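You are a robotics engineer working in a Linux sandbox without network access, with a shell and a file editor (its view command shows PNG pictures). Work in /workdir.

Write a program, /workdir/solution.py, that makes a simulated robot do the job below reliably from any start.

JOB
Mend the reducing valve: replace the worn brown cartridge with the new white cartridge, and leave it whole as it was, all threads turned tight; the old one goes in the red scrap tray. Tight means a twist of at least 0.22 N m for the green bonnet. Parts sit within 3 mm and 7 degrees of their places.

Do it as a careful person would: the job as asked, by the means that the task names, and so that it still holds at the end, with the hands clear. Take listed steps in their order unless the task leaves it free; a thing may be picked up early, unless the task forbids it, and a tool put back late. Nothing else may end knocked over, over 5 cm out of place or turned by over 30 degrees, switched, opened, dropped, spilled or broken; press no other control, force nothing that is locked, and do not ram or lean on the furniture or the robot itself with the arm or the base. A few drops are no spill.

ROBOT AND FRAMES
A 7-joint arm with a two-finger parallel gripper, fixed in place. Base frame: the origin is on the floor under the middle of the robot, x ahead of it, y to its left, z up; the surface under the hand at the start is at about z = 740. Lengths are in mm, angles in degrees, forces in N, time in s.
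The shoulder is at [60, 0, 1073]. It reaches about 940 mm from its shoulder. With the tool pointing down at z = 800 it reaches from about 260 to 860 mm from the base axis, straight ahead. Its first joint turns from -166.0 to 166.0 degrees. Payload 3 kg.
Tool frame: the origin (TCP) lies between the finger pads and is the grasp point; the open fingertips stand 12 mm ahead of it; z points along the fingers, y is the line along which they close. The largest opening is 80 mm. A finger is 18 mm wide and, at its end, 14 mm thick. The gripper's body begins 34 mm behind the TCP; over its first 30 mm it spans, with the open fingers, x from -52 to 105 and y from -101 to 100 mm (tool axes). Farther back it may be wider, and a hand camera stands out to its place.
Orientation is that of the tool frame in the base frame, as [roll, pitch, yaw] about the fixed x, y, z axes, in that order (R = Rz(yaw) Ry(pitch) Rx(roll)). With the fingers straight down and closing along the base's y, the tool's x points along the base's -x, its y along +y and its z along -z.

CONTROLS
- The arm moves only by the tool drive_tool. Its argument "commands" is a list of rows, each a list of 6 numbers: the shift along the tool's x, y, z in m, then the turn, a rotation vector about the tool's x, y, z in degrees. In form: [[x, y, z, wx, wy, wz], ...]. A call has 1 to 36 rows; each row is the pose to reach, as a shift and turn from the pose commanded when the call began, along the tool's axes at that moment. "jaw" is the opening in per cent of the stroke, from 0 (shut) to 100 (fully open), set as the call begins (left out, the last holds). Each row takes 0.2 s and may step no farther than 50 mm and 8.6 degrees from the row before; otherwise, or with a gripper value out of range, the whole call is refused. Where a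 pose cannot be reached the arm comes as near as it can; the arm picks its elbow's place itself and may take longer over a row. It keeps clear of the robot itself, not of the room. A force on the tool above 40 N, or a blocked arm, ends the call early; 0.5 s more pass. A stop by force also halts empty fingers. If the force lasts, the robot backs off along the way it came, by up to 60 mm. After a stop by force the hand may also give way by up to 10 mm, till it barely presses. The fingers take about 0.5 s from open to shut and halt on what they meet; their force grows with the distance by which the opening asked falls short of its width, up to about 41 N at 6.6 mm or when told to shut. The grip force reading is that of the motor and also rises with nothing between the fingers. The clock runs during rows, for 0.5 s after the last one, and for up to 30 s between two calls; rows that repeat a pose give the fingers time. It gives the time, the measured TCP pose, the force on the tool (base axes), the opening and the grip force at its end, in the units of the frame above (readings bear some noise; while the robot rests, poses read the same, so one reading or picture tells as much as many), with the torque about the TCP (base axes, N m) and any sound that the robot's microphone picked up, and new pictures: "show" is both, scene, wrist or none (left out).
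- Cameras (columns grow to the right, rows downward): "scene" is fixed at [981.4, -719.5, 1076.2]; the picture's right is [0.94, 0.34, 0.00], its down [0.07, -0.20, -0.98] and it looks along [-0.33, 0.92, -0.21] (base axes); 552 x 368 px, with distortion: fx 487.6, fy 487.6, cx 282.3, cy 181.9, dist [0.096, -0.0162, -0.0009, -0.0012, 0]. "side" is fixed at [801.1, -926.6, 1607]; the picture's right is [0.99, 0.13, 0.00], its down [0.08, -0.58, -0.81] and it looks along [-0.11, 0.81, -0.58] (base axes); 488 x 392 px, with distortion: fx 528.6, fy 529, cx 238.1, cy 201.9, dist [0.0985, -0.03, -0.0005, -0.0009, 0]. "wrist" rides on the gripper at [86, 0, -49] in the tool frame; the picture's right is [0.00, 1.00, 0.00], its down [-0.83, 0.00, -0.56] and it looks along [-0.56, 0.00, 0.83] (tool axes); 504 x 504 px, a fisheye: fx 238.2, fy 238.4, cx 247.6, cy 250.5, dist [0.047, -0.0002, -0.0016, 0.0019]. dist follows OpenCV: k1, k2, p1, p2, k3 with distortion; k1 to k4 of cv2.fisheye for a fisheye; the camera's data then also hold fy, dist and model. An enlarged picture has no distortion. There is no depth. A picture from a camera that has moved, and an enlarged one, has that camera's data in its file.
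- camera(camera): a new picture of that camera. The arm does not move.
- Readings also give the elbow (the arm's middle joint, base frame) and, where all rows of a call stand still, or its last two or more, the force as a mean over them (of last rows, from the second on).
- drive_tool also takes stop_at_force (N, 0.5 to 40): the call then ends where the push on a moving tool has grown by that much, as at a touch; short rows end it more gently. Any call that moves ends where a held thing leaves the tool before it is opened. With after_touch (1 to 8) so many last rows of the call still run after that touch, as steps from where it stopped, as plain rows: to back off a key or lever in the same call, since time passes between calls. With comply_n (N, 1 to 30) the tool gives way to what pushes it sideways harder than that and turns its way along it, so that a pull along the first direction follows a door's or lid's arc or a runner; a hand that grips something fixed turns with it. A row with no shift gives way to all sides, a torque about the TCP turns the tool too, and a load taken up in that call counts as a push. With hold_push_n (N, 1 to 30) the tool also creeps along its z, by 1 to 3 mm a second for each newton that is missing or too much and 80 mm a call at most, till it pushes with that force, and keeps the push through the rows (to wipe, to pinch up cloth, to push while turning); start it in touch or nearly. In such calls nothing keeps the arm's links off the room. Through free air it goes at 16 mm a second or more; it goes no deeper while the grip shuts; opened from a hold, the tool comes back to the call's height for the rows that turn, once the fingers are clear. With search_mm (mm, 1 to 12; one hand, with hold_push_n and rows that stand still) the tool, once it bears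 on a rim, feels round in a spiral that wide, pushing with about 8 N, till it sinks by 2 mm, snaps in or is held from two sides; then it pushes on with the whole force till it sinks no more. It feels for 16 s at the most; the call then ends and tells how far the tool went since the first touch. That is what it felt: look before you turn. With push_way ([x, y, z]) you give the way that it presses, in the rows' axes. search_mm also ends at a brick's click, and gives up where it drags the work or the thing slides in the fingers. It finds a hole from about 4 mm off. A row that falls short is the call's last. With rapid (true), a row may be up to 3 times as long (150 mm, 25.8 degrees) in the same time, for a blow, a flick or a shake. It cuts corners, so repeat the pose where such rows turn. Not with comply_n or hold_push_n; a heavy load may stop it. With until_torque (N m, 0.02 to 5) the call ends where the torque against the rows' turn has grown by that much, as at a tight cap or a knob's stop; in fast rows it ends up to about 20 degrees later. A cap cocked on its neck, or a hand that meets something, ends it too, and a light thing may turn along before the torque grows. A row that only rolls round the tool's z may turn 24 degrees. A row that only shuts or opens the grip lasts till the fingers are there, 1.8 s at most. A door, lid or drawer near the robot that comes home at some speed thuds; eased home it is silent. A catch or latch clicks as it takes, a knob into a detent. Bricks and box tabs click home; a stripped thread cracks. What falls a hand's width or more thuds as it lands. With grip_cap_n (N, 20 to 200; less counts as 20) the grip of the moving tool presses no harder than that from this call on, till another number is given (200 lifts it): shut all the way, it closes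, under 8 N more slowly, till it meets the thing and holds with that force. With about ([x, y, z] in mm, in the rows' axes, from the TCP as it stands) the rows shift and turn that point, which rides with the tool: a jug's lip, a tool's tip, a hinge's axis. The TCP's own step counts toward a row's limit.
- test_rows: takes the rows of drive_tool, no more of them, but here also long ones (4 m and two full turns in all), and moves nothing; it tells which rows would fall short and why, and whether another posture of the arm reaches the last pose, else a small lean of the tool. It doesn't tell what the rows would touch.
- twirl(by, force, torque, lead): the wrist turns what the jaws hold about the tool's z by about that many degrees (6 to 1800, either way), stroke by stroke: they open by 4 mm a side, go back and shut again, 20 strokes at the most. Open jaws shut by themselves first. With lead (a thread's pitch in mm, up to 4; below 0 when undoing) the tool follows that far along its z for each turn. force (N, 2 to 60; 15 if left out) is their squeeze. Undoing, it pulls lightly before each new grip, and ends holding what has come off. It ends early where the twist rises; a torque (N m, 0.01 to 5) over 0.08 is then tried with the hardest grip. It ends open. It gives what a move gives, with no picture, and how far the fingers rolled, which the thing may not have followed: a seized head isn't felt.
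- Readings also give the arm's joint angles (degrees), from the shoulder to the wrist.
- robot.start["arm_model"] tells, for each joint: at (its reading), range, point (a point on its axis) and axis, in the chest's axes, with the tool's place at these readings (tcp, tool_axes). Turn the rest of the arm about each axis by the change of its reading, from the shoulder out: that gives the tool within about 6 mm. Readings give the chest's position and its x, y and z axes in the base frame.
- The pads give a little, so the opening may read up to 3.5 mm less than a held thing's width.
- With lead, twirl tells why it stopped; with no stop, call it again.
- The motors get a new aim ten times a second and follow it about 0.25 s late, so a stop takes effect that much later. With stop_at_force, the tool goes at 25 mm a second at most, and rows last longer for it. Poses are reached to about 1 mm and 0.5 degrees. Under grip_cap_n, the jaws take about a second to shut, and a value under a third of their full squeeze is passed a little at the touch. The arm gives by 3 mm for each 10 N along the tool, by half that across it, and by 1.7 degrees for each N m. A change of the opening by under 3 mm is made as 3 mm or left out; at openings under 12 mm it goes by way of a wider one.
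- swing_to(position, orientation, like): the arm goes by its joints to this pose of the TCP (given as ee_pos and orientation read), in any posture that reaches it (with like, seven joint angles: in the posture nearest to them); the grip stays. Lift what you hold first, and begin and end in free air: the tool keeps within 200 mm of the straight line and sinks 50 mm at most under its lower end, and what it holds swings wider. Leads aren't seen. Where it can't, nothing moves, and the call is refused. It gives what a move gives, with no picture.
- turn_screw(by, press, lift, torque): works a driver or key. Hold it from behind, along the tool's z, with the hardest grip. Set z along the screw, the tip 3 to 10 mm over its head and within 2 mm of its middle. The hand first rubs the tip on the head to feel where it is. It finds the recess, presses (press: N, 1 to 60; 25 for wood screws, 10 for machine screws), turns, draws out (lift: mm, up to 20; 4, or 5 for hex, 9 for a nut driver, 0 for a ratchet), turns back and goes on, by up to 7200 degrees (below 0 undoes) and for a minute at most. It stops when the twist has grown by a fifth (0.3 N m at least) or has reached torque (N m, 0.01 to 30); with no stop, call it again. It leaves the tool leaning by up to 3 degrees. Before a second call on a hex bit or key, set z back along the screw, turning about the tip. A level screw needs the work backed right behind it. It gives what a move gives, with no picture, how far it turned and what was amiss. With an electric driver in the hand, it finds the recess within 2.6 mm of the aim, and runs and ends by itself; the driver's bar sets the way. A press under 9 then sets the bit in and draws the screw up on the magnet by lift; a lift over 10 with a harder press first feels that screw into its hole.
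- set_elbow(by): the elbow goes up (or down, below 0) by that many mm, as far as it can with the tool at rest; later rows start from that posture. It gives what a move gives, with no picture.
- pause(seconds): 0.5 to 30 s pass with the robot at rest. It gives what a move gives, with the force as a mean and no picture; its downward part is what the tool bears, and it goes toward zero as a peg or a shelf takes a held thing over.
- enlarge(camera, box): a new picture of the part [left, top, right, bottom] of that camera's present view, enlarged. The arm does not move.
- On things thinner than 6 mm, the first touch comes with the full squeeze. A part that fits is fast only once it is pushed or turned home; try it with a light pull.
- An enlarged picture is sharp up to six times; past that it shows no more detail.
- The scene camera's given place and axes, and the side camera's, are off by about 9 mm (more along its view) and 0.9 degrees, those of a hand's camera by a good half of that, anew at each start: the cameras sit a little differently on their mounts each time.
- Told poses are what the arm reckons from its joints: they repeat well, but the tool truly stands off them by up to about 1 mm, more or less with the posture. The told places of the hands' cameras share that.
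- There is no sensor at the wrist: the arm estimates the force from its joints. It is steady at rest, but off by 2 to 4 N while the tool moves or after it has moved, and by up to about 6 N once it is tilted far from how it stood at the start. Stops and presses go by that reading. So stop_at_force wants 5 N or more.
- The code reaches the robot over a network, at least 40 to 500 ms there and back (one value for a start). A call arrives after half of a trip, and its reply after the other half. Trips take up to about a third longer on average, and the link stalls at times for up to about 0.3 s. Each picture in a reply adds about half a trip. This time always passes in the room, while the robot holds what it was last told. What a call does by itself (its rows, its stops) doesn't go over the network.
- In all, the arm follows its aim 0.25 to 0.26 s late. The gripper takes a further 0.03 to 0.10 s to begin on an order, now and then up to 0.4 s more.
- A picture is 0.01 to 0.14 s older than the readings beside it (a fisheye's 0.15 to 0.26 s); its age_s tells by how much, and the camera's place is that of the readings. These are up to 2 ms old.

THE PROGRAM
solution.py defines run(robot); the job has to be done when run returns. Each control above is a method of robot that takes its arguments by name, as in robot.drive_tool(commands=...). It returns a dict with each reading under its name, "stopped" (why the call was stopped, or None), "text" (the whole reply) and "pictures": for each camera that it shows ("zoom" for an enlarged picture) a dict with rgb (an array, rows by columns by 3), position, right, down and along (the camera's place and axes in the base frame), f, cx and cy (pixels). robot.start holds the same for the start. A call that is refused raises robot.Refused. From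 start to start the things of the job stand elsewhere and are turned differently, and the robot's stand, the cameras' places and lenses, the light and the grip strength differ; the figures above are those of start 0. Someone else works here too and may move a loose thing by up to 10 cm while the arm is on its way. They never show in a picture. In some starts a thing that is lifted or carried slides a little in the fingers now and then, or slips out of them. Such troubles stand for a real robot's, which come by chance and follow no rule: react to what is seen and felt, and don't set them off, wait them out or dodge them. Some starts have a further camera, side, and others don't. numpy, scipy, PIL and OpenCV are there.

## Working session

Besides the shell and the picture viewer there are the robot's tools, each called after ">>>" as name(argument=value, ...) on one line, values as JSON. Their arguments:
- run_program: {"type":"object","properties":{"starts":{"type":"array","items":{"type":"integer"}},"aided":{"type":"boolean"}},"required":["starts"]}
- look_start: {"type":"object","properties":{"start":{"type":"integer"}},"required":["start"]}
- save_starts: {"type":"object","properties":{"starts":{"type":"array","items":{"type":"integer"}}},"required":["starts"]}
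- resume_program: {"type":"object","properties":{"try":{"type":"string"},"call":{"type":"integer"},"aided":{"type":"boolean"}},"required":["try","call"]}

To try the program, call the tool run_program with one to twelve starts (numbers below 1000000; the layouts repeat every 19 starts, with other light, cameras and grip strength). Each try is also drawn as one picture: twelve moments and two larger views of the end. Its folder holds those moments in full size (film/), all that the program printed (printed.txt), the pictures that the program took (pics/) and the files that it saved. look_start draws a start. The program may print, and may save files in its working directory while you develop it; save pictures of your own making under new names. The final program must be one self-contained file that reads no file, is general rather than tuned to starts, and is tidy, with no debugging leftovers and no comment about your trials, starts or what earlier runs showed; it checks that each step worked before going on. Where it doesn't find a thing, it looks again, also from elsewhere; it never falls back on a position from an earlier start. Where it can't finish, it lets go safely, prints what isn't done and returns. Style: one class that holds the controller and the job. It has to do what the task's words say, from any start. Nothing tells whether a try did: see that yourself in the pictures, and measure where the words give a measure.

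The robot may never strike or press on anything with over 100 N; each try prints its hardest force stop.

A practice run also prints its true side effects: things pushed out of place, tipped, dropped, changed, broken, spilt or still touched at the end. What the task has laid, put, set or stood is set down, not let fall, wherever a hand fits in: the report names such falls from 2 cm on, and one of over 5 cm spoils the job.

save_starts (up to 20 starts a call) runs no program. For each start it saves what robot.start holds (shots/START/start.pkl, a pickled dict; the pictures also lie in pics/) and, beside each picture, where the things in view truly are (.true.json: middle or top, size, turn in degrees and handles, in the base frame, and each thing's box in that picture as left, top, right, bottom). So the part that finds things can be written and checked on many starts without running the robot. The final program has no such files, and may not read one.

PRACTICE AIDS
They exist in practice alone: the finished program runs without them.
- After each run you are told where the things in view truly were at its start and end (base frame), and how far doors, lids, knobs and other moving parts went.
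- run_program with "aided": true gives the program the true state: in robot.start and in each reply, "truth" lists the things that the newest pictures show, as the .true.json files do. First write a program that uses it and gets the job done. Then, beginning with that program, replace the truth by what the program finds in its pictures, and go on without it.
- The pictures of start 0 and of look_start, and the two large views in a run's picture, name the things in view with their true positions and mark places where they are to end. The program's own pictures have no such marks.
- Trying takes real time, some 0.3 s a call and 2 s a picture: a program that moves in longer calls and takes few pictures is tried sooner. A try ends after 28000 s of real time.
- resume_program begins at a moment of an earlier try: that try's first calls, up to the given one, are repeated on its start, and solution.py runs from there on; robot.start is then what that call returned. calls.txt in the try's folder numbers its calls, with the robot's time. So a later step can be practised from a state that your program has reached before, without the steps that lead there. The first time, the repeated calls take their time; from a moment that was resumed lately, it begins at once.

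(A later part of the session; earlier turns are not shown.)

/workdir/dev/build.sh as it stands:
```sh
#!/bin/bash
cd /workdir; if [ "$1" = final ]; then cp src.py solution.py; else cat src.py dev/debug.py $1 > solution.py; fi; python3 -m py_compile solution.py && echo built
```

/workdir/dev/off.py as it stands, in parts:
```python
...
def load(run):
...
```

```bash
cd /workdir; python3 dev/tight.py 058_; python3 dev/seatstat.py 058 2>&1 | tail -12; grep -n -B3 -A40 "SEAT cup" runs/058_start163/log.txt | cut -c1-230 | head -90; grep -n "MOVED" runs/058_*/log.txt | cut -c1-200
```

```text
  -2 058_start168   -152  -154 valve   0 grip 32 n 10 [0.16 0.39 0.48]
  -2 058_start170   -122  -124 valve   0 grip 23 n 12 [0.35 0.3  0.21]
  -1 058_start160   -126  -127 valve   0 grip 27 n 12 [0.28 0.25 0.3 ]
  -1 058_start161   -117  -118 valve   0 grip 30 n 8 [0.43 0.4  0.78]
  -1 058_start162   -111  -112 valve   0 grip 31 n 12 [0.35 0.47 0.62]
  -1 058_start165   -128  -129 valve   0 grip 35 n 10 [0.42 0.36 0.53]
  -1 058_start167   -153  -154 valve   0 grip 40 n 2 [0.37 0.49]
  -1 058_start171   -111  -112 valve   0 grip 28 n 7 [0.35 0.39 0.56]
   0 058_start163   -130  -130 valve   0 grip 26 n 6 [0.34 0.31 0.53]
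   0 058_start164   -149  -150 valve  -1 grip 26 n 12 [0.33 0.48 0.78]
   1 058_start166   -115  -114 valve   0 grip 37 n 7 [0.38 0.39 0.51]
   3 058_start169   -108  -105 valve   0 grip 30 n 9 [0.41 0.44 0.49]
new 12 ok 12 offset pct [0.8 0.9 1.  1. ] slope [0.  2.8 5. ]
slip 12 ok 12 offset pct [0.5 0.8 0.9 0.9] slope [1. 1. 1.]
spring 12 ok 12 offset pct [0.7 1.7 1.7 1.7] slope [1. 1. 2.]
cup 13 ok 12 offset pct [1.2 1.7 1.7 1.7] slope [0. 0. 0.]
     058_start163 None 287  618 PARK
bonnet 12 ok 12 offset pct [0.5 0.8 0.9 0.9] slope [0. 0. 0.]
scale 12 ok 12 offset pct [0.7 1.4 1.5 1.5] slope [1. 1. 1.]
knob 12 ok 12 offset pct [0.3 0.8 1.1 1.1] slope [0. 0. 1.]
142-255  565  take cup [675.9 374.5 761.2] rating 11.6 room 12.0 yaw 121 lean 0 w 31.8 open 52 sq 1 pr 1
143-261  575  grip cup True 32.2 25.8 F [0.2, -0.9, -0.7] off [ 0.1  0.5 -0.8] q [17.2, 57.3, 18.2, 79.7, -21.6, 46.6, -78.6]
144-261  575   holds [ 0.3  0.  12.7] [ 0.  0. -1.] lean 0 True
145:262  577 SEAT cup
146-264  582  locate body 1 [712.7 182.2 747.7] shift [ 0.  -0.2  0. ] score 0.55 true [712. 182. 749.] tilt 0 ERR [ 0.7  0.2 -1.3]
147-265  582  hold cup [ 0.3  0.  12.7] -> [ 0.3  0.  12.7] score 0.42 gap 32.2 true [713. 184. 886.] tilt 0 ERR [-1.2 -1.5 -1.4]
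148-268  588    drive {'stop_at_force': 7} 12 [714.3, 182.8, 882.0] [-179.9, -0.1, -119.7] F [0.5, 0.1, 0.3] M [-0.1, 0.0, 0.04] gap 32.2 25.6 in row 6: the force on the tool changed by as much as was asked; th []
149-270  590  hold cup [ 0.3  0.  12.7] -> [ 0.3  0.  11.1] score 0.42 gap 32.2 true [715. 183. 885.] tilt 1 ERR [-1.3 -1.   0.3]
150-272  595    drive {'stop_at_force': 7} 12 [715.2, 185.6, 879.0] [-179.9, -0.1, -119.7] F [0.7, -1.1, 1.1] M [0.09, -0.07, 0.11] gap 32.2 25.8 in row 9: the force on the tool changed by as much as was asked; th []
151-274  597  hold cup [ 0.3  0.  11.1] -> [0.3 0.  7.4] score 0.32 gap 32.2 true [716. 186. 878.] tilt 19 ERR [-1.7 -2.4 10.1]
152-276  601    drive {'stop_at_force': 7} 12 [713.2, 182.2, 878.7] [-179.9, -0.1, -119.7] F [-0.4, -0.7, 0.9] M [0.19, 0.02, 0.28] gap 32.2 25.7 in row 6: the force on the tool changed by as much as was asked; th []
153-278  604  hold cup [0.3 0.  7.4] -> [0.3 0.  7.2] score 0.30 gap 32.2 true [715. 183. 876.] tilt 13 ERR [-2.2 -2.1  8.4]
154-281  609    drive {'stop_at_force': 7} 12 [712.5, 183.2, 878.3] [-179.9, -0.1, -119.7] F [-0.8, 0.1, -0.6] M [-0.06, -0.32, 0.15] gap 32.2 26.2 in row 6: the force on the tool changed by as much as was asked; th []
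155-283  611  hold cup [0.3 0.  7.2] -> [0.3 0.  8.2] score 0.35 gap 32.2 true [714. 184. 875.] tilt 14 ERR [-2.1 -1.9  8.2]
156-286  616    drive {'stop_at_force': 7} 12 [714.5, 181.7, 878.3] [-179.9, 0.0, -119.7] F [-1.1, 0.7, -0.4] M [-0.1, -0.23, 0.12] gap 32.2 26.0 in row 6: the force on the tool changed by as much as was asked; th []
157-287  618 PARK
158-287  618 SET_DOWN [787.5 250.  747.7] 199.0 0.0
159-290  631    drive {'stop_at_force': 7.0} 22 [787.7, 250.0, 759.8] [-179.9, -0.1, 18.6] F [0.6, -0.3, 0.7] M [0.01, -0.09, 0.13] gap 31.9 25.6 in row 10: the force on the tool changed by as much as was asked; t []
160-294  636  locate cup 1 [788.4 249.6 747.7] shift [ 0.9 -0.4 -0. ] score 0.83 true [788. 249. 749.] tilt 0 ERR [ 0.4  0.6 -1.3]
161-294  636 !! in seat RuntimeError the spring cup did not go onto the valve
162-294  636 FIND spring
163-294  636 EXAMINE spring [712.7 182.4 851.2]
164-300  647  pose spring at [712.7 182.4 851.2] -> [714.3 182.1 833.4] slope 1 head -117 score 0.74 true [714. 182. 835.] tilt 0 ERR [ 0.1 -0.2 -1.8] cpu 0.6
165-300  647 MEASURE_VALVE
166-300  647  locate body 3 [712.7 182.2 747.8] shift [ 0.1 -0.2  0.1] score 0.57 true [712. 182. 749.] tilt 0 ERR [ 0.7  0.2 -1.2]
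167-300  647 SECURE spring
168-300  647 PICK cup
169-303  658  locate cup 1 [788.2 249.5 747.7] shift [-0.2 -0.2 -0. ] score 0.82 true [788. 249. 749.] tilt 0 ERR [ 0.2  0.5 -1.3]
170-303  658  take cup [788.2 249.5 761.2] rating 10.7 room 12.0 yaw 199 lean 0 w 31.8 open 52 sq 1 pr 1
171-308  667  grip cup True 32.2 25.7 F [-0.6, -0.9, -0.5] off [ 0.3 -0.3  0. ] q [2.5, 70.1, 28.4, 58.6, -31.7, 57.9, -167.7]
172-308  667   holds [-0.2 -0.  13.5] [ 0.  0. -1.] lean 0 True
173:309  669 SEAT cup
174-311  675  locate body 1 [712.7 181.8 747.7] shift [-0.  -0.4  0. ] score 0.55 true [712. 182. 749.] tilt 0 ERR [ 0.7 -0.2 -1.3]
175-312  675  hold cup [-0.2 -0.  13.5] -> [-0.2 -0.  13.5] score 0.40 gap 32.2 true [713. 183. 885.] tilt 0 ERR [-0.6 -1.7 -0.8]
176-315  680    drive {'stop_at_force': 7} 12 [713.9, 181.6, 882.7] [179.9, 0.0, -119.2] F [-0.3, 1.6, 0.0] M [-0.28, 0.02, -0.06] gap 32.2 26.4 in row 7: the force on the tool changed by as much as was asked; th []
177-317  683  hold cup [-0.2 -0.  13.5] -> [-0.2  0.  12.2] score 0.39 gap 32.2 true [715. 182. 885.] tilt 1 ERR [-1.4 -1.   0.1]
178-320  688    drive {'stop_at_force': 7} 12 [714.8, 183.0, 882.3] [179.9, 0.0, -119.2] F [-0.1, -0.8, 1.2] M [0.04, -0.16, 0.23] gap 32.2 25.9 in row 7: the force on the tool changed by as much as was asked; th []
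179-322  691  hold cup [-0.2  0.  12.2] -> [-0.2  0.  12.6] score 0.32 gap 32.2 true [716. 184. 883.] tilt 5 ERR [-1.2 -1.4  1.4]
180-325  697    drive {'stop_at_force': 7} 12 [713.1, 180.0, 877.0] [-180.0, 0.0, -119.7] F [-0.5, -0.8, 0.3] M [0.01, -0.14, 0.03] gap 31.9 25.6 in row 10: the force on the tool changed by as much as was asked; t []
181-327  699 FIND cup
182-327  699 EXAMINE cup [714.  181.5 873.8]
183-333  710  pose cup at [714.  181.5 873.8] -> [714.1 180.8 863.8] slope 0 head -74 score 0.71 true [714. 181. 865.] tilt 0 ERR [ 0.1 -0.2 -1.2] cpu 0.4
184-333  710 MEASURE_VALVE
185-333  710  locate body 3 [712.7 182.3 747.6] shift [-0.   0.1 -0.1] score 0.55 true [712. 182. 749.] tilt 0 ERR [ 0.7  0.3 -1.4]
186-333  710 SECURE cup
187-333  710 PICK bonnet
188-335  716  locate bonnet 1 [551.9 287.9 747.7] shift [ 0.  -0.2  0. ] score 0.63 true [552. 288. 749.] tilt 0 ERR [-0.1 -0.1 -1.3]
189-335  716  take bonnet [551.9 287.9 821.7] rating 12.0 room 12.0 yaw 75 lean 0 w 43.0 open 63 sq 1 pr 1
190-341  726  grip bonnet True 42.8 25.8 F [0.5, -0.4, -0.3] off [-0.6  0.1  0.2] q [12.4, 28.1, 17.3, 122.4, -15.3, 31.6, -34.3]
191-341  726   holds [-0.1 -0.  74.2] [ 0.  0. -1.] lean 0 True
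192-342  728 SEAT bonnet
193-344  732  locate body 1 [712.5 182.1 747.7] shift [-0.2 -0.2  0. ] score 0.47 true [712. 182. 749.] tilt 0 ERR [ 0.5  0.1 -1.3]
194-345  732  hold bonnet [-0.1 -0.  74.2] -> [-0.1 -0.  74.2] score 0.33 gap 42.8 true [713. 182. 902.] tilt 0 ERR [-0.8 -0.5 -1.9]
195-350  747 FIND bonnet
196-350  747 EXAMINE bonnet [712.7 182.3 870.7]
197-356  758  pose bonnet at [712.7 182.3 870.7] -> [712.4 182.2 822.3] slope 0 head -19 score 0.57 true [712. 182. 823.] tilt 0 ERR [ 0.4  0.2 -0.7] cpu 0.6
198-356  758 SECURE bonnet
199-356  758  take bonnet [712.7 182.3 899.3] rating 11.0 room 12.0 yaw 61 lean 0 w 43.0 open 63 sq 1 pr 1
200-360  767  grip bonnet True 42.8 26.1 F [-3.2, 0.2, -0.2] off [-1.   0.4  0.3] q [5.1, 34.1, 12.3, 96.6, -9.1, 50.4, -39.4]
201-360  767   holds [-0.1 -0.  77.3] [ 0.  0. -1.] lean 0 True
202-363  773  grip bonnet True 43.4 26.0 F [0.0, 0.9, -1.1] off [-0.2  0.2  0.1] q [-10.4, 37.8, 30.6, 95.9, -23.1, 52.7, -136.3]
203-364  777    drive {'until_torque': 0.5} 12 [711.2, 183.2, 898.5] [-179.9, -0.2, 135.4] F [-5.8, 0.9, -0.3] M [-0.13, -0.21, -0.14] gap 43.4 26.0  []
204-364  777   stroke -210 True F [-5.8, 0.9, -0.3] M [-0.13, -0.21, -0.14] off [-1.5  0.9  0.4]
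205-367  784  grip bonnet True 43.4 26.5 F [0.9, -0.1, -0.6] off [-0.1 -0.2 -0. ] q [-10.3, 37.8, 30.6, 96.1, -23.5, 52.5, -136.0]
206-368  789    drive {'until_torque': 0.5} 12 [711.6, 182.7, 897.2] [180.0, -0.1, 135.7] F [-0.9, -1.5, 0.3] M [0.38, 0.01, 0.07] gap 43.4 25.9  []
207-368  789   stroke -210 True F [-0.9, -1.5, 0.3] M [0.38, 0.01, 0.07] off [-0.7  0.1  0.2]
208-371  796  grip bonnet True 43.4 26.1 F [0.0, 0.0, 0.2] off [-0.1 -0.1  0.2] q [-10.6, 38.0, 30.8, 96.2, -23.4, 52.3, -136.2]
209-372  799    drive {'until_torque': 0.5} 12 [711.6, 182.7, 896.3] [-179.8, -0.1, 135.5] F [0.4, 0.3, -0.3] M [-0.21, -0.01, 0.06] gap 43.4 25.9  []
210-372  799   stroke -210 True F [0.4, 0.3, -0.3] M [-0.21, -0.01, 0.06] off [-0.5  0.1  0.5]
211-375  806  grip bonnet True 43.4 25.7 F [-0.3, 0.8, -0.5] off [ 0.2 -0.1  0.5] q [-10.5, 38.1, 30.8, 96.0, -23.6, 52.5, -136.0]
212-376  809    drive {'until_torque': 0.5} 12 [711.5, 182.8, 895.3] [-180.0, 0.0, 135.4] F [0.2, 1.1, 3.3] M [-0.11, -0.16, 0.16] gap 43.4 26.0  []
213-376  809   stroke -210 True F [0.2, 1.1, 3.3] M [-0.11, -0.16, 0.16] off [-0.4  0.2  0.7]
runs/058_start160/log.txt:109:194  467 !! MOVED red scrap tray [514.0, 448.0, 764.0] -47.0 [514.0, 456.0, 764.0] -53.0
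```

```bash
cd /workdir; sed -n 88,135p runs/058_start160/log.txt | cut -c1-230; cat dev/tight.py
```

```text
153  364  locate slip 1 [824.8 -11.8 748.8] shift [-0.2  0.7  0. ] score 0.72 true [825. -13. 749.] tilt 0 ERR [-0.2  1.2 -0.2]
153  364 PULL_OFF worn
155  369  locate body 1 [643.7 223.1 748.8] shift [-0.3  1.3  0. ] score 0.69 true [644. 222. 749.] tilt 0 ERR [-0.3  1.1 -0.2]
155  369 PICK worn
155  369  take worn [644.  221.8 850.8] rating 12.0 room 12.0 yaw 66 lean 0 w 13.0 open 33 sq 1 pr 1
159  376  grip worn True 13.1 26.8 F [-0.8, 0.0, -0.6] off [ 0.   0.  -0.2] q [-0.4, 32.6, 22.2, 110.2, -18.5, 40.6, -32.8]
159  376   holds [ 0.   0.  47.8] [ 0.  0. -1.] lean 0 True
161  382 SCRAP
162  386    drive {} 16 [475.8, 482.6, 938.4] [-179.9, 0.0, -45.4] F [-0.3, -0.5, -0.3] M [0.15, -0.23, -0.1] gap 0.0 20.9 in row 16: the held thing left the tool; the commanded pose is now  []
162  386 LET_GO
164  388 !! in scrap RuntimeError the worn cartridge slipped
164  388 FIND worn
164  388 EXAMINE worn [475.8 482.6 774.8]
171  402  pose worn at [475.8 482.6 774.8] -> [495.2 477.6 801.4] slope 172 head 133 score 0.06 true [560. 450. 740.] tilt 63 ERR [-67.2  30.2   9.1] cpu 6.0
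171  402 SURVEY
178  422  sightings worn [552.5 440.  780. ] [665. 230. 780.] [620. 220. 835.] [692.5 192.5 780. ] true [560. 450. 740.] tilt 63
178  422 EXAMINE worn [552.5 440.  780. ]
185  440  pose worn at [552.5 440.  780. ] -> [551.5 429.4 765.5] slope 63 head 70 score 0.70 true [560. 450. 740.] tilt 63 ERR [-0.7  1.1 13. ] cpu 6.2
185  440 PICK worn
188  453  locate worn 1 [551.8 430.  765.5] shift [ 0.3  0.6 -0. ] score 0.72 true [560. 450. 740.] tilt 63 ERR [-0.4  1.7 13. ]
188  453  take worn [566.2 470.  787.7] rating 5.1 room 12.0 yaw 70 lean -20 w 13.0 open 48 sq 1 pr 1
194  467 !! MOVED red scrap tray [514.0, 448.0, 764.0] -47.0 [514.0, 456.0, 764.0] -53.0
194  467  grip worn True 12.8 27.3 F [-0.8, -0.9, 8.2] off [0.8 0.6 4. ] q [33.0, 60.0, 18.9, 66.6, -25.5, 75.8, -13.7]
194  467   holds [31.8  0.  39.4] [-0.7 -0.  -0.7] lean 43 False
195  469 SCRAP
197  473 SET_DOWN [514.1 459.2 752.8] 90.3 38.1
200  486    drive {'stop_at_force': 7.0} 22 [514.0, 457.9, 806.1] [179.8, 38.1, -89.9] F [0.7, 0.2, 0.4] M [-0.07, 0.16, 0.17] gap 12.8 27.1 in row 11: the force on the tool changed by as much as was asked; t []
204  492 FIND worn
204  492 EXAMINE worn [514.1 459.2 775.3]
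211  506  pose worn at [514.1 459.2 775.3] -> [513.4 461.  753.2] slope 0 head 45 score 0.68 true [514. 460. 753.] tilt 0 ERR [-0.6  1.   0.2] cpu 0.4
211  506 PICK new
214  514  locate new 1 [740.4 331.4 748.8] shift [-0.   0.3  0. ] score 0.74 true [741. 330. 749.] tilt 0 ERR [-0.6  1.4 -0.2]
214  514  take new [740.4 331.4 796.8] rating 12.0 room 12.0 yaw 71 lean 0 w 13.0 open 33 sq 1 pr 1
220  524  grip new True 13.1 27.5 F [-0.6, -1.1, -0.5] off [ 0.1  0.3 -0.4] q [18.3, 59.0, 11.3, 68.5, -12.2, 53.4, -39.4]
220  524   holds [ 0.3  0.  47.6] [ 0.  0. -1.] lean 0 True
221  527 SEAT new
224  532  locate body 1 [643.6 222.7 748.8] shift [-0.3  0.9  0. ] score 0.49 true [644. 222. 749.] tilt 0 ERR [-0.4  0.7 -0.2]
225  532  hold new [ 0.3  0.  47.6] -> [ 0.3  0.  48.1] score 0.35 gap 13.1 true [644. 220. 842.] tilt 1 ERR [1.1 2.1 0. ]
230  545 FIND new
230  545 EXAMINE new [644.  221.8 828.8]
236  556  pose new at [644.  221.8 828.8] -> [644.4 222.6 803.3] slope 0 head 53 score 0.64 true [645. 221. 803.] tilt 0 ERR [-0.5  1.7  0.3] cpu 0.5
236  556 SECURE new
236  556 PRESS new
240  569    drive {'stop_at_force': 28} 22 [644.6, 221.6, 842.0] [-180.0, -0.1, -114.5] F [-0.8, -1.2, 2.9] M [0.16, 0.05, 0.01] gap 35.0 0.0 in row 19: the force on the tool changed by as much as was asked; t []
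245  582    drive {'stop_at_force': 34} 21 [643.9, 221.6, 842.4] [179.9, 0.2, -24.2] F [-4.4, -2.6, 5.7] M [0.25, -0.11, -0.07] gap 34.6 0.1 in row 20: the force on the tool changed by as much as was asked; t []
246  583 PICK slip
249  593  locate slip 1 [824.3 -12.1 748.8] shift [-0.4 -0.3  0. ] score 0.79 true [825. -13. 749.] tilt 0 ERR [-0.7  0.9 -0.2]
249  593  take slip [824.3 -12.1 762.3] rating 11.6 room 12.0 yaw -1 lean 0 w 43.8 open 64 sq 1 pr 1
import re,glob,pickle,sys,numpy as np
rows=[]
for d in [r for p in sys.argv[1:] for r in sorted(glob.glob('runs/'+p+'*'))]:
    t=open(d+'/log.txt').read()
    if 'SECURE bonnet' not in t: continue
    n=int(re.findall(r'\n *(\d+) +\d+ SECURE bonnet',t)[0])
    F=sorted(glob.glob(d+'/e*_bonnet.pkl')); ids=[int(f.split('/')[-1][1:4]) for f in F]
    b=[f for f,i in zip(F,ids) if i<=n]; a=[f for f,i in zip(F,ids) if i>n]
    if not a or not b: continue
    B,A=pickle.load(open(b[-1],'rb'))['T'],pickle.load(open(a[-1],'rb'))['T']
    t=t[t.index('SECURE bonnet'):]
    g=[float(x) for x in re.findall(r'grip bonnet True \S+ (\S+)',t)]
    idle=[float(x) for x in re.findall(r'stroke -(?:210|\d\d+) True .*?M \[\S+ \S+ (\S+)\]',t)]
    m=[float(x) for x in re.findall(r'stroke -2 \w+ .*?M \[\S+ \S+ (\S+)\]',t)]
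    y=lambda T,k:T[k]['yaw']
    dv=y(A,'reducing valve body')-y(B,'reducing valve body'); db=y(A,'green bonnet')-y(B,'green bonnet')
    rows.append((((db-dv)+90)%180-90,d[5:],y(B,'green bonnet'),y(A,'green bonnet'),dv,np.median(g),len(m),np.round(np.array(m[-3:])-np.median(idle),2)))
for r in sorted(rows,key=lambda r:r[0]): print('%4.0f %-13s %5.0f %5.0f valve %3.0f grip %.0f n %d'%r[:7],r[7])
```

```bash
cd /workdir; python3 - <<'E'
import pickle,glob,cv2,numpy as np
ims=[]
for f in sorted(glob.glob('runs/058_start16[0-2]/e*_scale.pkl'))+sorted(glob.glob('runs/057_start159/e*_scale.pkl'))[1:2]:
    d=pickle.load(open(f,'rb')); print(f,d['truth']['tilt'],d['truth']['centre'])
    ims.append(np.hstack([cv2.resize(v.rgb[v.rgb.shape[0]//5:-v.rgb.shape[0]//5,v.rgb.shape[1]//5:-v.rgb.shape[1]//5],(450,450),interpolation=cv2.INTER_CUBIC) for v in d['views']]))
cv2.imwrite('pics/m.png',np.vstack(ims[-3:])[...,::-1])
E
```

```text
runs/058_start160/e413_scale.pkl 0 [644.0, 221.0, 898.0]
runs/058_start161/e364_scale.pkl 0 [565.0, 173.0, 898.0]
runs/058_start162/e366_scale.pkl 0 [669.0, 293.0, 898.0]
runs/057_start159/e647_scale.pkl 180 [859.0, 243.0, 753.0]
```

View /workdir/pics/m.png

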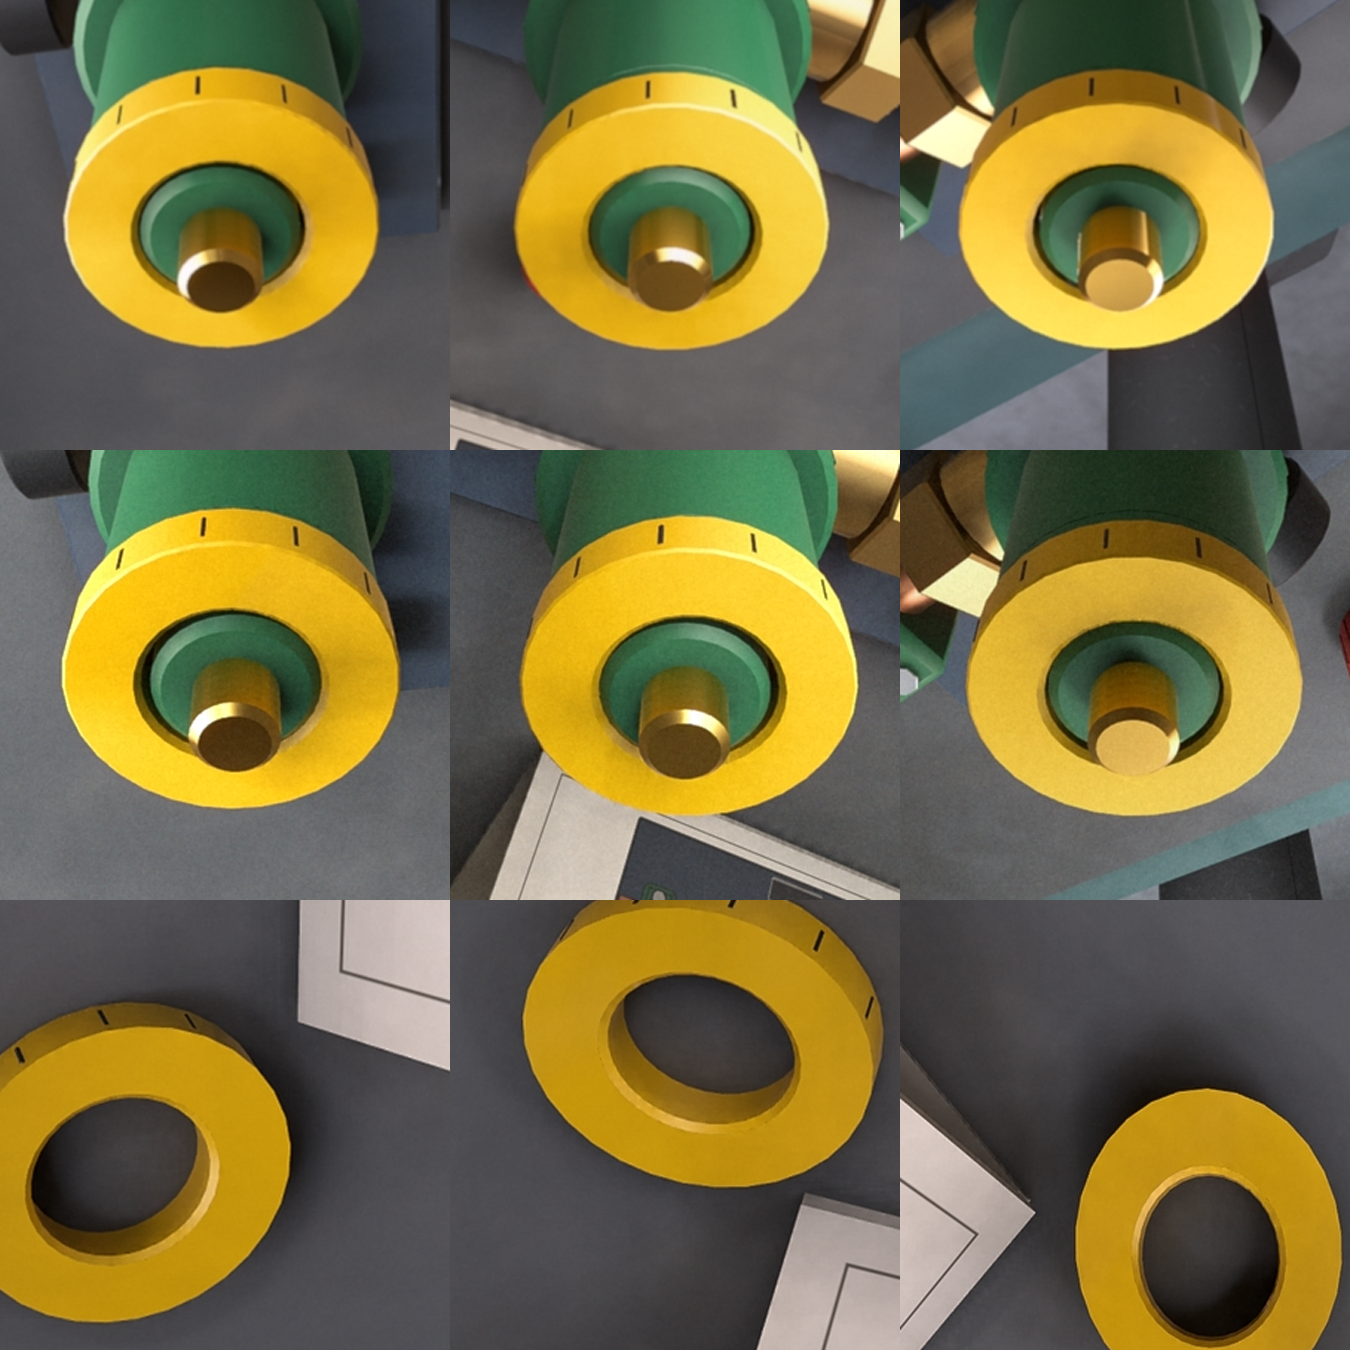

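```bash
cd /workdir; dev/build.sh final; cmp src.py solution.py && grep -nE "open\(|pickle|truth|imwrite|import " solution.py; python3 -m pyflakes solution.py 2>&1 | head
```

```text
built
6:from types import SimpleNamespace as Record
8:import cv2
9:import numpy as np
10:from scipy.spatial.transform import Rotation
python3.13: No module named pyflakes
```

>>> run_program(starts=[172,173,174,175,176,177,178,179,180,181,182,183])

```text
start 172: the program ran to its end; ended at 838 s after 399 calls; force stops 0; side effects: none; picture: runs/059_start172/film.png
truly, at the start (base frame, mm): reducing valve body middle [755.0, 218.0, 788.0], turned -78.0 degrees; white cartridge middle [812.0, 2.0, 775.0], turned -155.0 degrees; yellow scale ring middle [755.0, 218.0, 898.0], turned -78.0 degrees; green bonnet middle [755.0, 218.0, 864.0], turned -78.0 degrees; red setting knob middle [755.0, 218.0, 913.0], turned -78.0 degrees; red scrap tray top [553.0, 427.0, 753.0], turned -45.0 degrees
truly, at the end (base frame, mm): reducing valve body middle [755.0, 218.0, 788.0], turned -78.0 degrees; white cartridge middle [756.0, 218.0, 829.0], turned -138.0 degrees; yellow scale ring middle [755.0, 219.0, 898.0], turned -93.0 degrees; green bonnet middle [755.0, 218.0, 864.0], turned -150.0 degrees; red setting knob middle [755.0, 218.0, 913.0], turned -77.0 degrees; worn brown cartridge middle [554.0, 429.0, 779.0], turned -54.0 degrees; red scrap tray top [553.0, 427.0, 753.0], turned -45.0 degrees; grey kitting board middle [811.0, 302.0, 744.0], turned -45.0 degrees; leaflet middle [782.0, 556.0, 882.0], turned -45.0 degrees; red scrap tray middle [553.0, 427.0, 764.0], turned -45.0 degrees
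Done: the new cartridge is in, the valve is whole and tight, and the worn one is in the tray.

start 173: the program ran to its end; ended at 1056 s after 481 calls; force stops 0; side effects: none; picture: runs/059_start173/film.png
truly, at the start (base frame, mm): reducing valve body middle [657.0, 166.0, 788.0], turned -63.0 degrees; white cartridge middle [900.0, -25.0, 775.0], turned -78.0 degrees; yellow scale ring middle [657.0, 166.0, 898.0], turned -63.0 degrees; green bonnet middle [657.0, 166.0, 864.0], turned -63.0 degrees; red setting knob middle [657.0, 166.0, 913.0], turned -63.0 degrees; red scrap tray top [505.0, 376.0, 753.0], turned -47.0 degrees
truly, at the end (base frame, mm): reducing valve body middle [657.0, 166.0, 788.0], turned -63.0 degrees; white cartridge middle [658.0, 166.0, 829.0], turned -31.0 degrees; yellow scale ring middle [658.0, 166.0, 898.0], turned -64.0 degrees; green bonnet middle [657.0, 166.0, 864.0], turned -131.0 degrees; red setting knob middle [657.0, 166.0, 913.0], turned 48.0 degrees; worn brown cartridge middle [505.0, 379.0, 779.0], turned -70.0 degrees; red scrap tray top [505.0, 376.0, 753.0], turned -47.0 degrees; grey kitting board middle [759.0, 245.0, 744.0], turned -47.0 degrees; red scrap tray middle [505.0, 376.0, 764.0], turned -47.0 degrees; leaflet middle [737.0, 499.0, 882.0], turned -47.0 degrees
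Setback: the worn cartridge slipped.
Setback: the new cartridge slipped.
Setback: the bonnet slipped.
Done: the new cartridge is in, the valve is whole and tight, and the worn one is in the tray.

start 174: the program ran to its end; ended at 845 s after 409 calls; force stops 0; side effects: none; picture: runs/059_start174/film.png
truly, at the start (base frame, mm): reducing valve body middle [585.0, 192.0, 788.0], turned -32.0 degrees; white cartridge middle [730.0, -27.0, 775.0], turned -2.0 degrees; yellow scale ring middle [585.0, 192.0, 898.0], turned -32.0 degrees; green bonnet middle [585.0, 192.0, 864.0], turned -32.0 degrees; red setting knob middle [585.0, 192.0, 913.0], turned -32.0 degrees; red scrap tray top [440.0, 388.0, 753.0], turned -47.0 degrees
truly, at the end (base frame, mm): reducing valve body middle [585.0, 192.0, 788.0], turned -32.0 degrees; white cartridge middle [585.0, 192.0, 829.0], turned 21.0 degrees; yellow scale ring middle [585.0, 192.0, 898.0], turned -33.0 degrees; green bonnet middle [585.0, 192.0, 864.0], turned -107.0 degrees; red setting knob middle [585.0, 192.0, 913.0], turned -47.0 degrees; worn brown cartridge middle [440.0, 388.0, 779.0], turned -10.0 degrees; red scrap tray top [440.0, 388.0, 753.0], turned -47.0 degrees; grey kitting board middle [694.0, 255.0, 744.0], turned -47.0 degrees; red scrap tray middle [440.0, 388.0, 764.0], turned -47.0 degrees; leaflet middle [673.0, 510.0, 882.0], turned -47.0 degrees
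Done: the new cartridge is in, the valve is whole and tight, and the worn one is in the tray.

start 175: the program ran to its end; ended at 781 s after 398 calls; force stops 0; side effects: none; picture: runs/059_start175/film.png
truly, at the start (base frame, mm): reducing valve body middle [526.0, 252.0, 788.0], turned -57.0 degrees; white cartridge middle [733.0, 40.0, 775.0], turned 176.0 degrees; yellow scale ring middle [526.0, 252.0, 898.0], turned -57.0 degrees; green bonnet middle [526.0, 252.0, 864.0], turned -57.0 degrees; red setting knob middle [526.0, 252.0, 913.0], turned -57.0 degrees; red scrap tray top [390.0, 468.0, 753.0], turned -46.0 degrees; red scrap tray middle [390.0, 468.0, 764.0], turned -46.0 degrees; leaflet middle [621.0, 594.0, 882.0], turned -46.0 degrees; grey kitting board middle [646.0, 340.0, 744.0], turned -46.0 degrees
truly, at the end (base frame, mm): reducing valve body middle [526.0, 252.0, 788.0], turned -57.0 degrees; white cartridge middle [526.0, 252.0, 829.0], turned -157.0 degrees; yellow scale ring middle [525.0, 252.0, 898.0], turned -61.0 degrees; green bonnet middle [526.0, 252.0, 864.0], turned -132.0 degrees; red setting knob middle [526.0, 252.0, 913.0], turned -57.0 degrees; worn brown cartridge middle [390.0, 469.0, 779.0], turned -32.0 degrees; red scrap tray top [390.0, 468.0, 753.0], turned -46.0 degrees; grey kitting board middle [646.0, 340.0, 744.0], turned -46.0 degrees; red scrap tray middle [390.0, 468.0, 764.0], turned -46.0 degrees; leaflet middle [621.0, 594.0, 882.0], turned -46.0 degrees
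Done: the new cartridge is in, the valve is whole and tight, and the worn one is in the tray.

start 176: the program ran to its end; ended at 915 s after 437 calls; force stops 0; side effects: none; picture: runs/059_start176/film.png
truly, at the start (base frame, mm): reducing valve body middle [734.0, 242.0, 788.0], turned -52.0 degrees; white cartridge middle [915.0, 83.0, 775.0], turned -20.0 degrees; yellow scale ring middle [734.0, 242.0, 898.0], turned -52.0 degrees; green bonnet middle [734.0, 242.0, 864.0], turned -52.0 degrees; red setting knob middle [734.0, 242.0, 913.0], turned -52.0 degrees; red scrap tray top [585.0, 426.0, 753.0], turned -46.0 degrees; red scrap tray middle [585.0, 426.0, 764.0], turned -46.0 degrees
truly, at the end (base frame, mm): reducing valve body middle [734.0, 242.0, 788.0], turned -52.0 degrees; white cartridge middle [735.0, 242.0, 829.0], turned 22.0 degrees; yellow scale ring middle [734.0, 242.0, 898.0], turned -52.0 degrees; green bonnet middle [734.0, 242.0, 864.0], turned -128.0 degrees; red setting knob middle [734.0, 242.0, 913.0], turned -52.0 degrees; worn brown cartridge middle [586.0, 427.0, 779.0], turned -33.0 degrees; red scrap tray top [585.0, 426.0, 753.0], turned -46.0 degrees; grey kitting board middle [840.0, 295.0, 744.0], turned -46.0 degrees; red scrap tray middle [585.0, 426.0, 764.0], turned -46.0 degrees; leaflet middle [817.0, 550.0, 882.0], turned -46.0 degrees
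Done: the new cartridge is in, the valve is whole and tight, and the worn one is in the tray.

start 177: the program ran to its end; ended at 856 s after 394 calls; force stops 0; side effects: none; picture: runs/059_start177/film.png
truly, at the start (base frame, mm): reducing valve body middle [644.0, 431.0, 788.0], turned -31.0 degrees; white cartridge middle [742.0, 253.0, 775.0], turned 8.0 degrees; yellow scale ring middle [644.0, 431.0, 898.0], turned -31.0 degrees; green bonnet middle [644.0, 431.0, 864.0], turned -31.0 degrees; red setting knob middle [644.0, 431.0, 913.0], turned -31.0 degrees; red scrap tray top [447.0, 537.0, 753.0], turned -42.0 degrees; red scrap tray middle [447.0, 537.0, 764.0], turned -42.0 degrees
truly, at the end (base frame, mm): reducing valve body middle [644.0, 431.0, 788.0], turned -31.0 degrees; white cartridge middle [645.0, 432.0, 829.0], turned 38.0 degrees; yellow scale ring middle [644.0, 432.0, 898.0], turned -76.0 degrees; green bonnet middle [644.0, 431.0, 864.0], turned -112.0 degrees; red setting knob middle [644.0, 431.0, 913.0], turned 74.0 degrees; worn brown cartridge middle [447.0, 539.0, 779.0], turned -13.0 degrees; red scrap tray top [447.0, 537.0, 753.0], turned -42.0 degrees; grey kitting board middle [710.0, 425.0, 744.0], turned -42.0 degrees; leaflet middle [670.0, 677.0, 882.0], turned -42.0 degrees; red scrap tray middle [447.0, 537.0, 764.0], turned -42.0 degrees
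Done: the new cartridge is in, the valve is whole and tight, and the worn one is in the tray.

start 178: the program ran to its end; ended at 963 s after 431 calls; force stops 0; side effects: none; picture: runs/059_start178/film.png
truly, at the start (base frame, mm): reducing valve body middle [712.0, 198.0, 788.0], turned -43.0 degrees; white cartridge middle [857.0, 54.0, 775.0], turned 141.0 degrees; yellow scale ring middle [712.0, 198.0, 898.0], turned -43.0 degrees; green bonnet middle [712.0, 198.0, 864.0], turned -43.0 degrees; red setting knob middle [712.0, 198.0, 913.0], turned -43.0 degrees; red scrap tray top [548.0, 344.0, 753.0], turned -42.0 degrees; red scrap tray middle [548.0, 344.0, 764.0], turned -42.0 degrees
truly, at the end (base frame, mm): reducing valve body middle [712.0, 198.0, 788.0], turned -43.0 degrees; white cartridge middle [713.0, 198.0, 829.0], turned -146.0 degrees; yellow scale ring middle [712.0, 198.0, 898.0], turned -43.0 degrees; green bonnet middle [712.0, 198.0, 864.0], turned -114.0 degrees; red setting knob middle [712.0, 198.0, 913.0], turned -43.0 degrees; worn brown cartridge middle [549.0, 346.0, 779.0], turned -25.0 degrees; red scrap tray top [549.0, 344.0, 753.0], turned -42.0 degrees; grey kitting board middle [813.0, 235.0, 744.0], turned -42.0 degrees; leaflet middle [770.0, 486.0, 882.0], turned -42.0 degrees; red scrap tray middle [549.0, 344.0, 764.0], turned -42.0 degrees
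Done: the new cartridge is in, the valve is whole and tight, and the worn one is in the tray.

start 179: the program ran to its end; ended at 814 s after 399 calls; force stops 0; side effects: none; picture: runs/059_start179/film.png
truly, at the start (base frame, mm): reducing valve body middle [644.0, 222.0, 788.0], turned -52.0 degrees; white cartridge middle [741.0, 330.0, 775.0], turned -82.0 degrees; yellow scale ring middle [644.0, 222.0, 898.0], turned -52.0 degrees; green bonnet middle [644.0, 222.0, 864.0], turned -52.0 degrees; red setting knob middle [644.0, 222.0, 913.0], turned -52.0 degrees; red scrap tray top [514.0, 448.0, 753.0], turned -47.0 degrees; red scrap tray middle [514.0, 448.0, 764.0], turned -47.0 degrees
truly, at the end (base frame, mm): reducing valve body middle [644.0, 222.0, 788.0], turned -52.0 degrees; white cartridge middle [645.0, 222.0, 829.0], turned -89.0 degrees; yellow scale ring middle [644.0, 222.0, 898.0], turned -112.0 degrees; green bonnet middle [644.0, 222.0, 864.0], turned -128.0 degrees; red setting knob middle [644.0, 222.0, 913.0], turned -52.0 degrees; worn brown cartridge middle [514.0, 450.0, 779.0], turned -28.0 degrees; red scrap tray top [514.0, 448.0, 753.0], turned -47.0 degrees; grey kitting board middle [767.0, 315.0, 744.0], turned -47.0 degrees; red scrap tray middle [514.0, 448.0, 764.0], turned -47.0 degrees; leaflet middle [747.0, 570.0, 882.0], turned -47.0 degrees
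Done: the new cartridge is in, the valve is whole and tight, and the worn one is in the tray.

start 180: the program ran to its end; ended at 833 s after 430 calls; force stops 0; side effects: none; picture: runs/059_start180/film.png
truly, at the start (base frame, mm): reducing valve body middle [565.0, 172.0, 788.0], turned -43.0 degrees; white cartridge middle [779.0, 56.0, 775.0], turned -141.0 degrees; yellow scale ring middle [565.0, 172.0, 898.0], turned -43.0 degrees; green bonnet middle [565.0, 172.0, 864.0], turned -43.0 degrees; red setting knob middle [565.0, 172.0, 913.0], turned -43.0 degrees; red scrap tray top [435.0, 411.0, 753.0], turned -48.0 degrees; red scrap tray middle [435.0, 411.0, 764.0], turned -48.0 degrees
truly, at the end (base frame, mm): reducing valve body middle [565.0, 172.0, 788.0], turned -43.0 degrees; white cartridge middle [566.0, 172.0, 829.0], turned -129.0 degrees; yellow scale ring middle [565.0, 172.0, 898.0], turned -42.0 degrees; green bonnet middle [565.0, 172.0, 864.0], turned -121.0 degrees; red setting knob middle [565.0, 172.0, 913.0], turned -43.0 degrees; worn brown cartridge middle [436.0, 413.0, 779.0], turned -14.0 degrees; red scrap tray top [435.0, 411.0, 753.0], turned -48.0 degrees; grey kitting board middle [687.0, 275.0, 744.0], turned -48.0 degrees; red scrap tray middle [435.0, 411.0, 764.0], turned -48.0 degrees; leaflet middle [670.0, 530.0, 882.0], turned -48.0 degrees
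Setback: the bonnet slipped.
Done: the new cartridge is in, the valve is whole and tight, and the worn one is in the tray.

start 181: the program ran to its end; ended at 1178 s after 538 calls; force stops 0; side effects: none; picture: runs/059_start181/film.png
truly, at the start (base frame, mm): reducing valve body middle [669.0, 294.0, 788.0], turned -36.0 degrees; white cartridge middle [785.0, 55.0, 775.0], turned 0.0 degrees; yellow scale ring middle [669.0, 294.0, 898.0], turned -36.0 degrees; green bonnet middle [669.0, 294.0, 864.0], turned -36.0 degrees; red setting knob middle [669.0, 294.0, 913.0], turned -36.0 degrees; red scrap tray top [443.0, 500.0, 753.0], turned -45.0 degrees
truly, at the end (base frame, mm): reducing valve body middle [669.0, 294.0, 788.0], turned -36.0 degrees; white cartridge middle [670.0, 294.0, 829.0], turned 23.0 degrees; yellow scale ring middle [669.0, 293.0, 898.0], turned -22.0 degrees; green bonnet middle [669.0, 294.0, 864.0], turned -117.0 degrees; red setting knob middle [669.0, 294.0, 913.0], turned -114.0 degrees; worn brown cartridge middle [443.0, 500.0, 779.0], turned -9.0 degrees; red scrap tray top [443.0, 500.0, 753.0], turned -45.0 degrees; grey kitting board middle [702.0, 377.0, 744.0], turned -45.0 degrees; leaflet middle [671.0, 631.0, 882.0], turned -45.0 degrees; red scrap tray middle [443.0, 500.0, 764.0], turned -45.0 degrees
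Setback: the slip ring is not at its place.
Setback: the slip ring slipped.
Setback: the bonnet slipped.
Done: the new cartridge is in, the valve is whole and tight, and the worn one is in the tray.

start 182: the program ran to its end; ended at 1135 s after 484 calls; force stops 0; side effects: none; picture: runs/059_start182/film.png
truly, at the start (base frame, mm): reducing valve body middle [712.0, 182.0, 788.0], turned -54.0 degrees; white cartridge middle [788.0, 286.0, 775.0], turned -149.0 degrees; yellow scale ring middle [712.0, 182.0, 898.0], turned -54.0 degrees; green bonnet middle [712.0, 182.0, 864.0], turned -54.0 degrees; red setting knob middle [712.0, 182.0, 913.0], turned -54.0 degrees; red scrap tray top [561.0, 439.0, 753.0], turned -47.0 degrees; red scrap tray middle [561.0, 439.0, 764.0], turned -47.0 degrees
truly, at the end (base frame, mm): reducing valve body middle [712.0, 182.0, 788.0], turned -54.0 degrees; white cartridge middle [713.0, 182.0, 829.0], turned -156.0 degrees; yellow scale ring middle [712.0, 182.0, 898.0], turned -47.0 degrees; green bonnet middle [712.0, 182.0, 864.0], turned -131.0 degrees; red setting knob middle [712.0, 182.0, 913.0], turned -52.0 degrees; worn brown cartridge middle [555.0, 450.0, 775.0], turned -159.0 degrees; red scrap tray top [561.0, 437.0, 753.0], turned -47.0 degrees; grey kitting board middle [815.0, 307.0, 744.0], turned -47.0 degrees; red scrap tray middle [561.0, 437.0, 764.0], turned -47.0 degrees; leaflet middle [794.0, 561.0, 882.0], turned -47.0 degrees
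Setback: the worn cartridge slipped.
Setback: the fingers missed the worn cartridge.
Done: the new cartridge is in, the valve is whole and tight, and the worn one is in the tray.

start 183: the program ran to its end; ended at 859 s after 400 calls; force stops 0; side effects: none; picture: runs/059_start183/film.png
truly, at the start (base frame, mm): reducing valve body middle [702.0, 194.0, 788.0], turned -75.0 degrees; white cartridge middle [803.0, -10.0, 775.0], turned 9.0 degrees; yellow scale ring middle [702.0, 194.0, 898.0], turned -75.0 degrees; green bonnet middle [702.0, 194.0, 864.0], turned -75.0 degrees; red setting knob middle [702.0, 194.0, 913.0], turned -75.0 degrees; red scrap tray top [474.0, 404.0, 753.0], turned -44.0 degrees; red scrap tray middle [474.0, 404.0, 764.0], turned -44.0 degrees; leaflet middle [701.0, 538.0, 882.0], turned -44.0 degrees
truly, at the end (base frame, mm): reducing valve body middle [703.0, 194.0, 788.0], turned -75.0 degrees; white cartridge middle [703.0, 194.0, 829.0], turned 24.0 degrees; yellow scale ring middle [703.0, 195.0, 898.0], turned -74.0 degrees; green bonnet middle [703.0, 194.0, 864.0], turned -156.0 degrees; red setting knob middle [703.0, 194.0, 913.0], turned -74.0 degrees; worn brown cartridge middle [474.0, 404.0, 779.0], turned -47.0 degrees; red scrap tray top [475.0, 404.0, 753.0], turned -44.0 degrees; grey kitting board middle [735.0, 284.0, 744.0], turned -44.0 degrees; leaflet middle [701.0, 538.0, 882.0], turned -44.0 degrees; red scrap tray middle [475.0, 404.0, 764.0], turned -44.0 degrees
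Done: the new cartridge is in, the valve is whole and tight, and the worn one is in the tray.
```

```bash
cd /workdir; cmp src.py solution.py && cmp solution.py runs/059_start182/solution.py && echo "solution.py = the one tried"; ls runs/059_start182 runs/059_start182/film; head -5 runs/059_start182/calls.txt | cut -c1-400; grep -n "until_torque" runs/059_start182/calls.txt | tail -3 | cut -c1-500; ls runs/059_start182/pics | tail -8
```

```text
solution.py = the one tried
runs/059_start182:
calls.txt
film
film.png
pics
printed.txt
solution.py

runs/059_start182/film:
00_0s.png
01_51s.png
02_95s.png
03_127s.png
04_178s.png
05_252s.png
06_363s.png
07_511s.png
08_711s.png
09_833s.png
10_977s.png
11_1135s.png
1 2.1 s drive_tool
2 5.5 s drive_tool
3 5.8 s camera
4 9.0 s drive_tool
5 9.3 s camera
523_zoom.json
523_zoom.png
529_zoom.json
529_zoom.png
531_zoom.json
531_zoom.png
533_zoom.json
533_zoom.png
```

View /workdir/runs/059_start182/film.png

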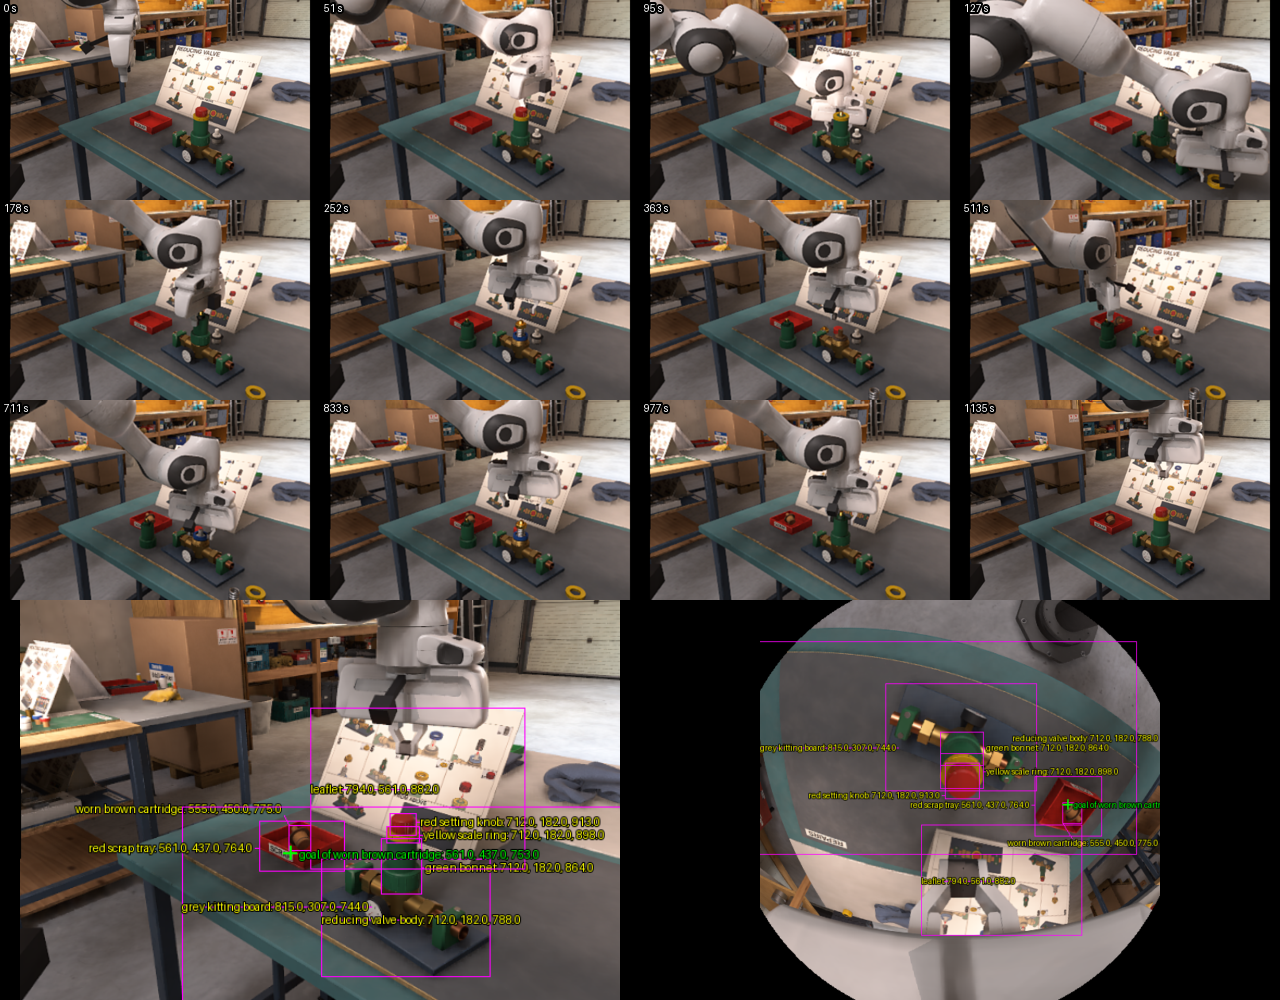

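```bash
cd /workdir; python3 - <<'E'
import cv2,glob,numpy as np
ims=[]
for d in sorted(glob.glob('runs/059_start*')):
    f=sorted(glob.glob(d+'/film/11_*.png'))[0]; im=cv2.imread(f); im=cv2.resize(im,(552,368))
    cv2.putText(im,d[-3:],(5,28),0,1,(0,255,255),2); ims.append(im)
cv2.imwrite('pics/ends059.png',np.vstack([np.hstack(ims[i:i+3]) for i in range(0,12,3)]))
E
grep -c . runs/059_*/printed.txt; cat runs/059_*/printed.txt | sort | uniq -c
```

```text
runs/059_start172/printed.txt:1
runs/059_start173/printed.txt:4
runs/059_start174/printed.txt:1
runs/059_start175/printed.txt:1
runs/059_start176/printed.txt:1
runs/059_start177/printed.txt:1
runs/059_start178/printed.txt:1
runs/059_start179/printed.txt:1
runs/059_start180/printed.txt:2
runs/059_start181/printed.txt:4
runs/059_start182/printed.txt:3
runs/059_start183/printed.txt:1
     12 Done: the new cartridge is in, the valve is whole and tight, and the worn one is in the tray.
      3 Setback: the bonnet slipped.
      1 Setback: the fingers missed the worn cartridge.
      1 Setback: the new cartridge slipped.
      1 Setback: the slip ring is not at its place.
      1 Setback: the slip ring slipped.
      2 Setback: the worn cartridge slipped.
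```

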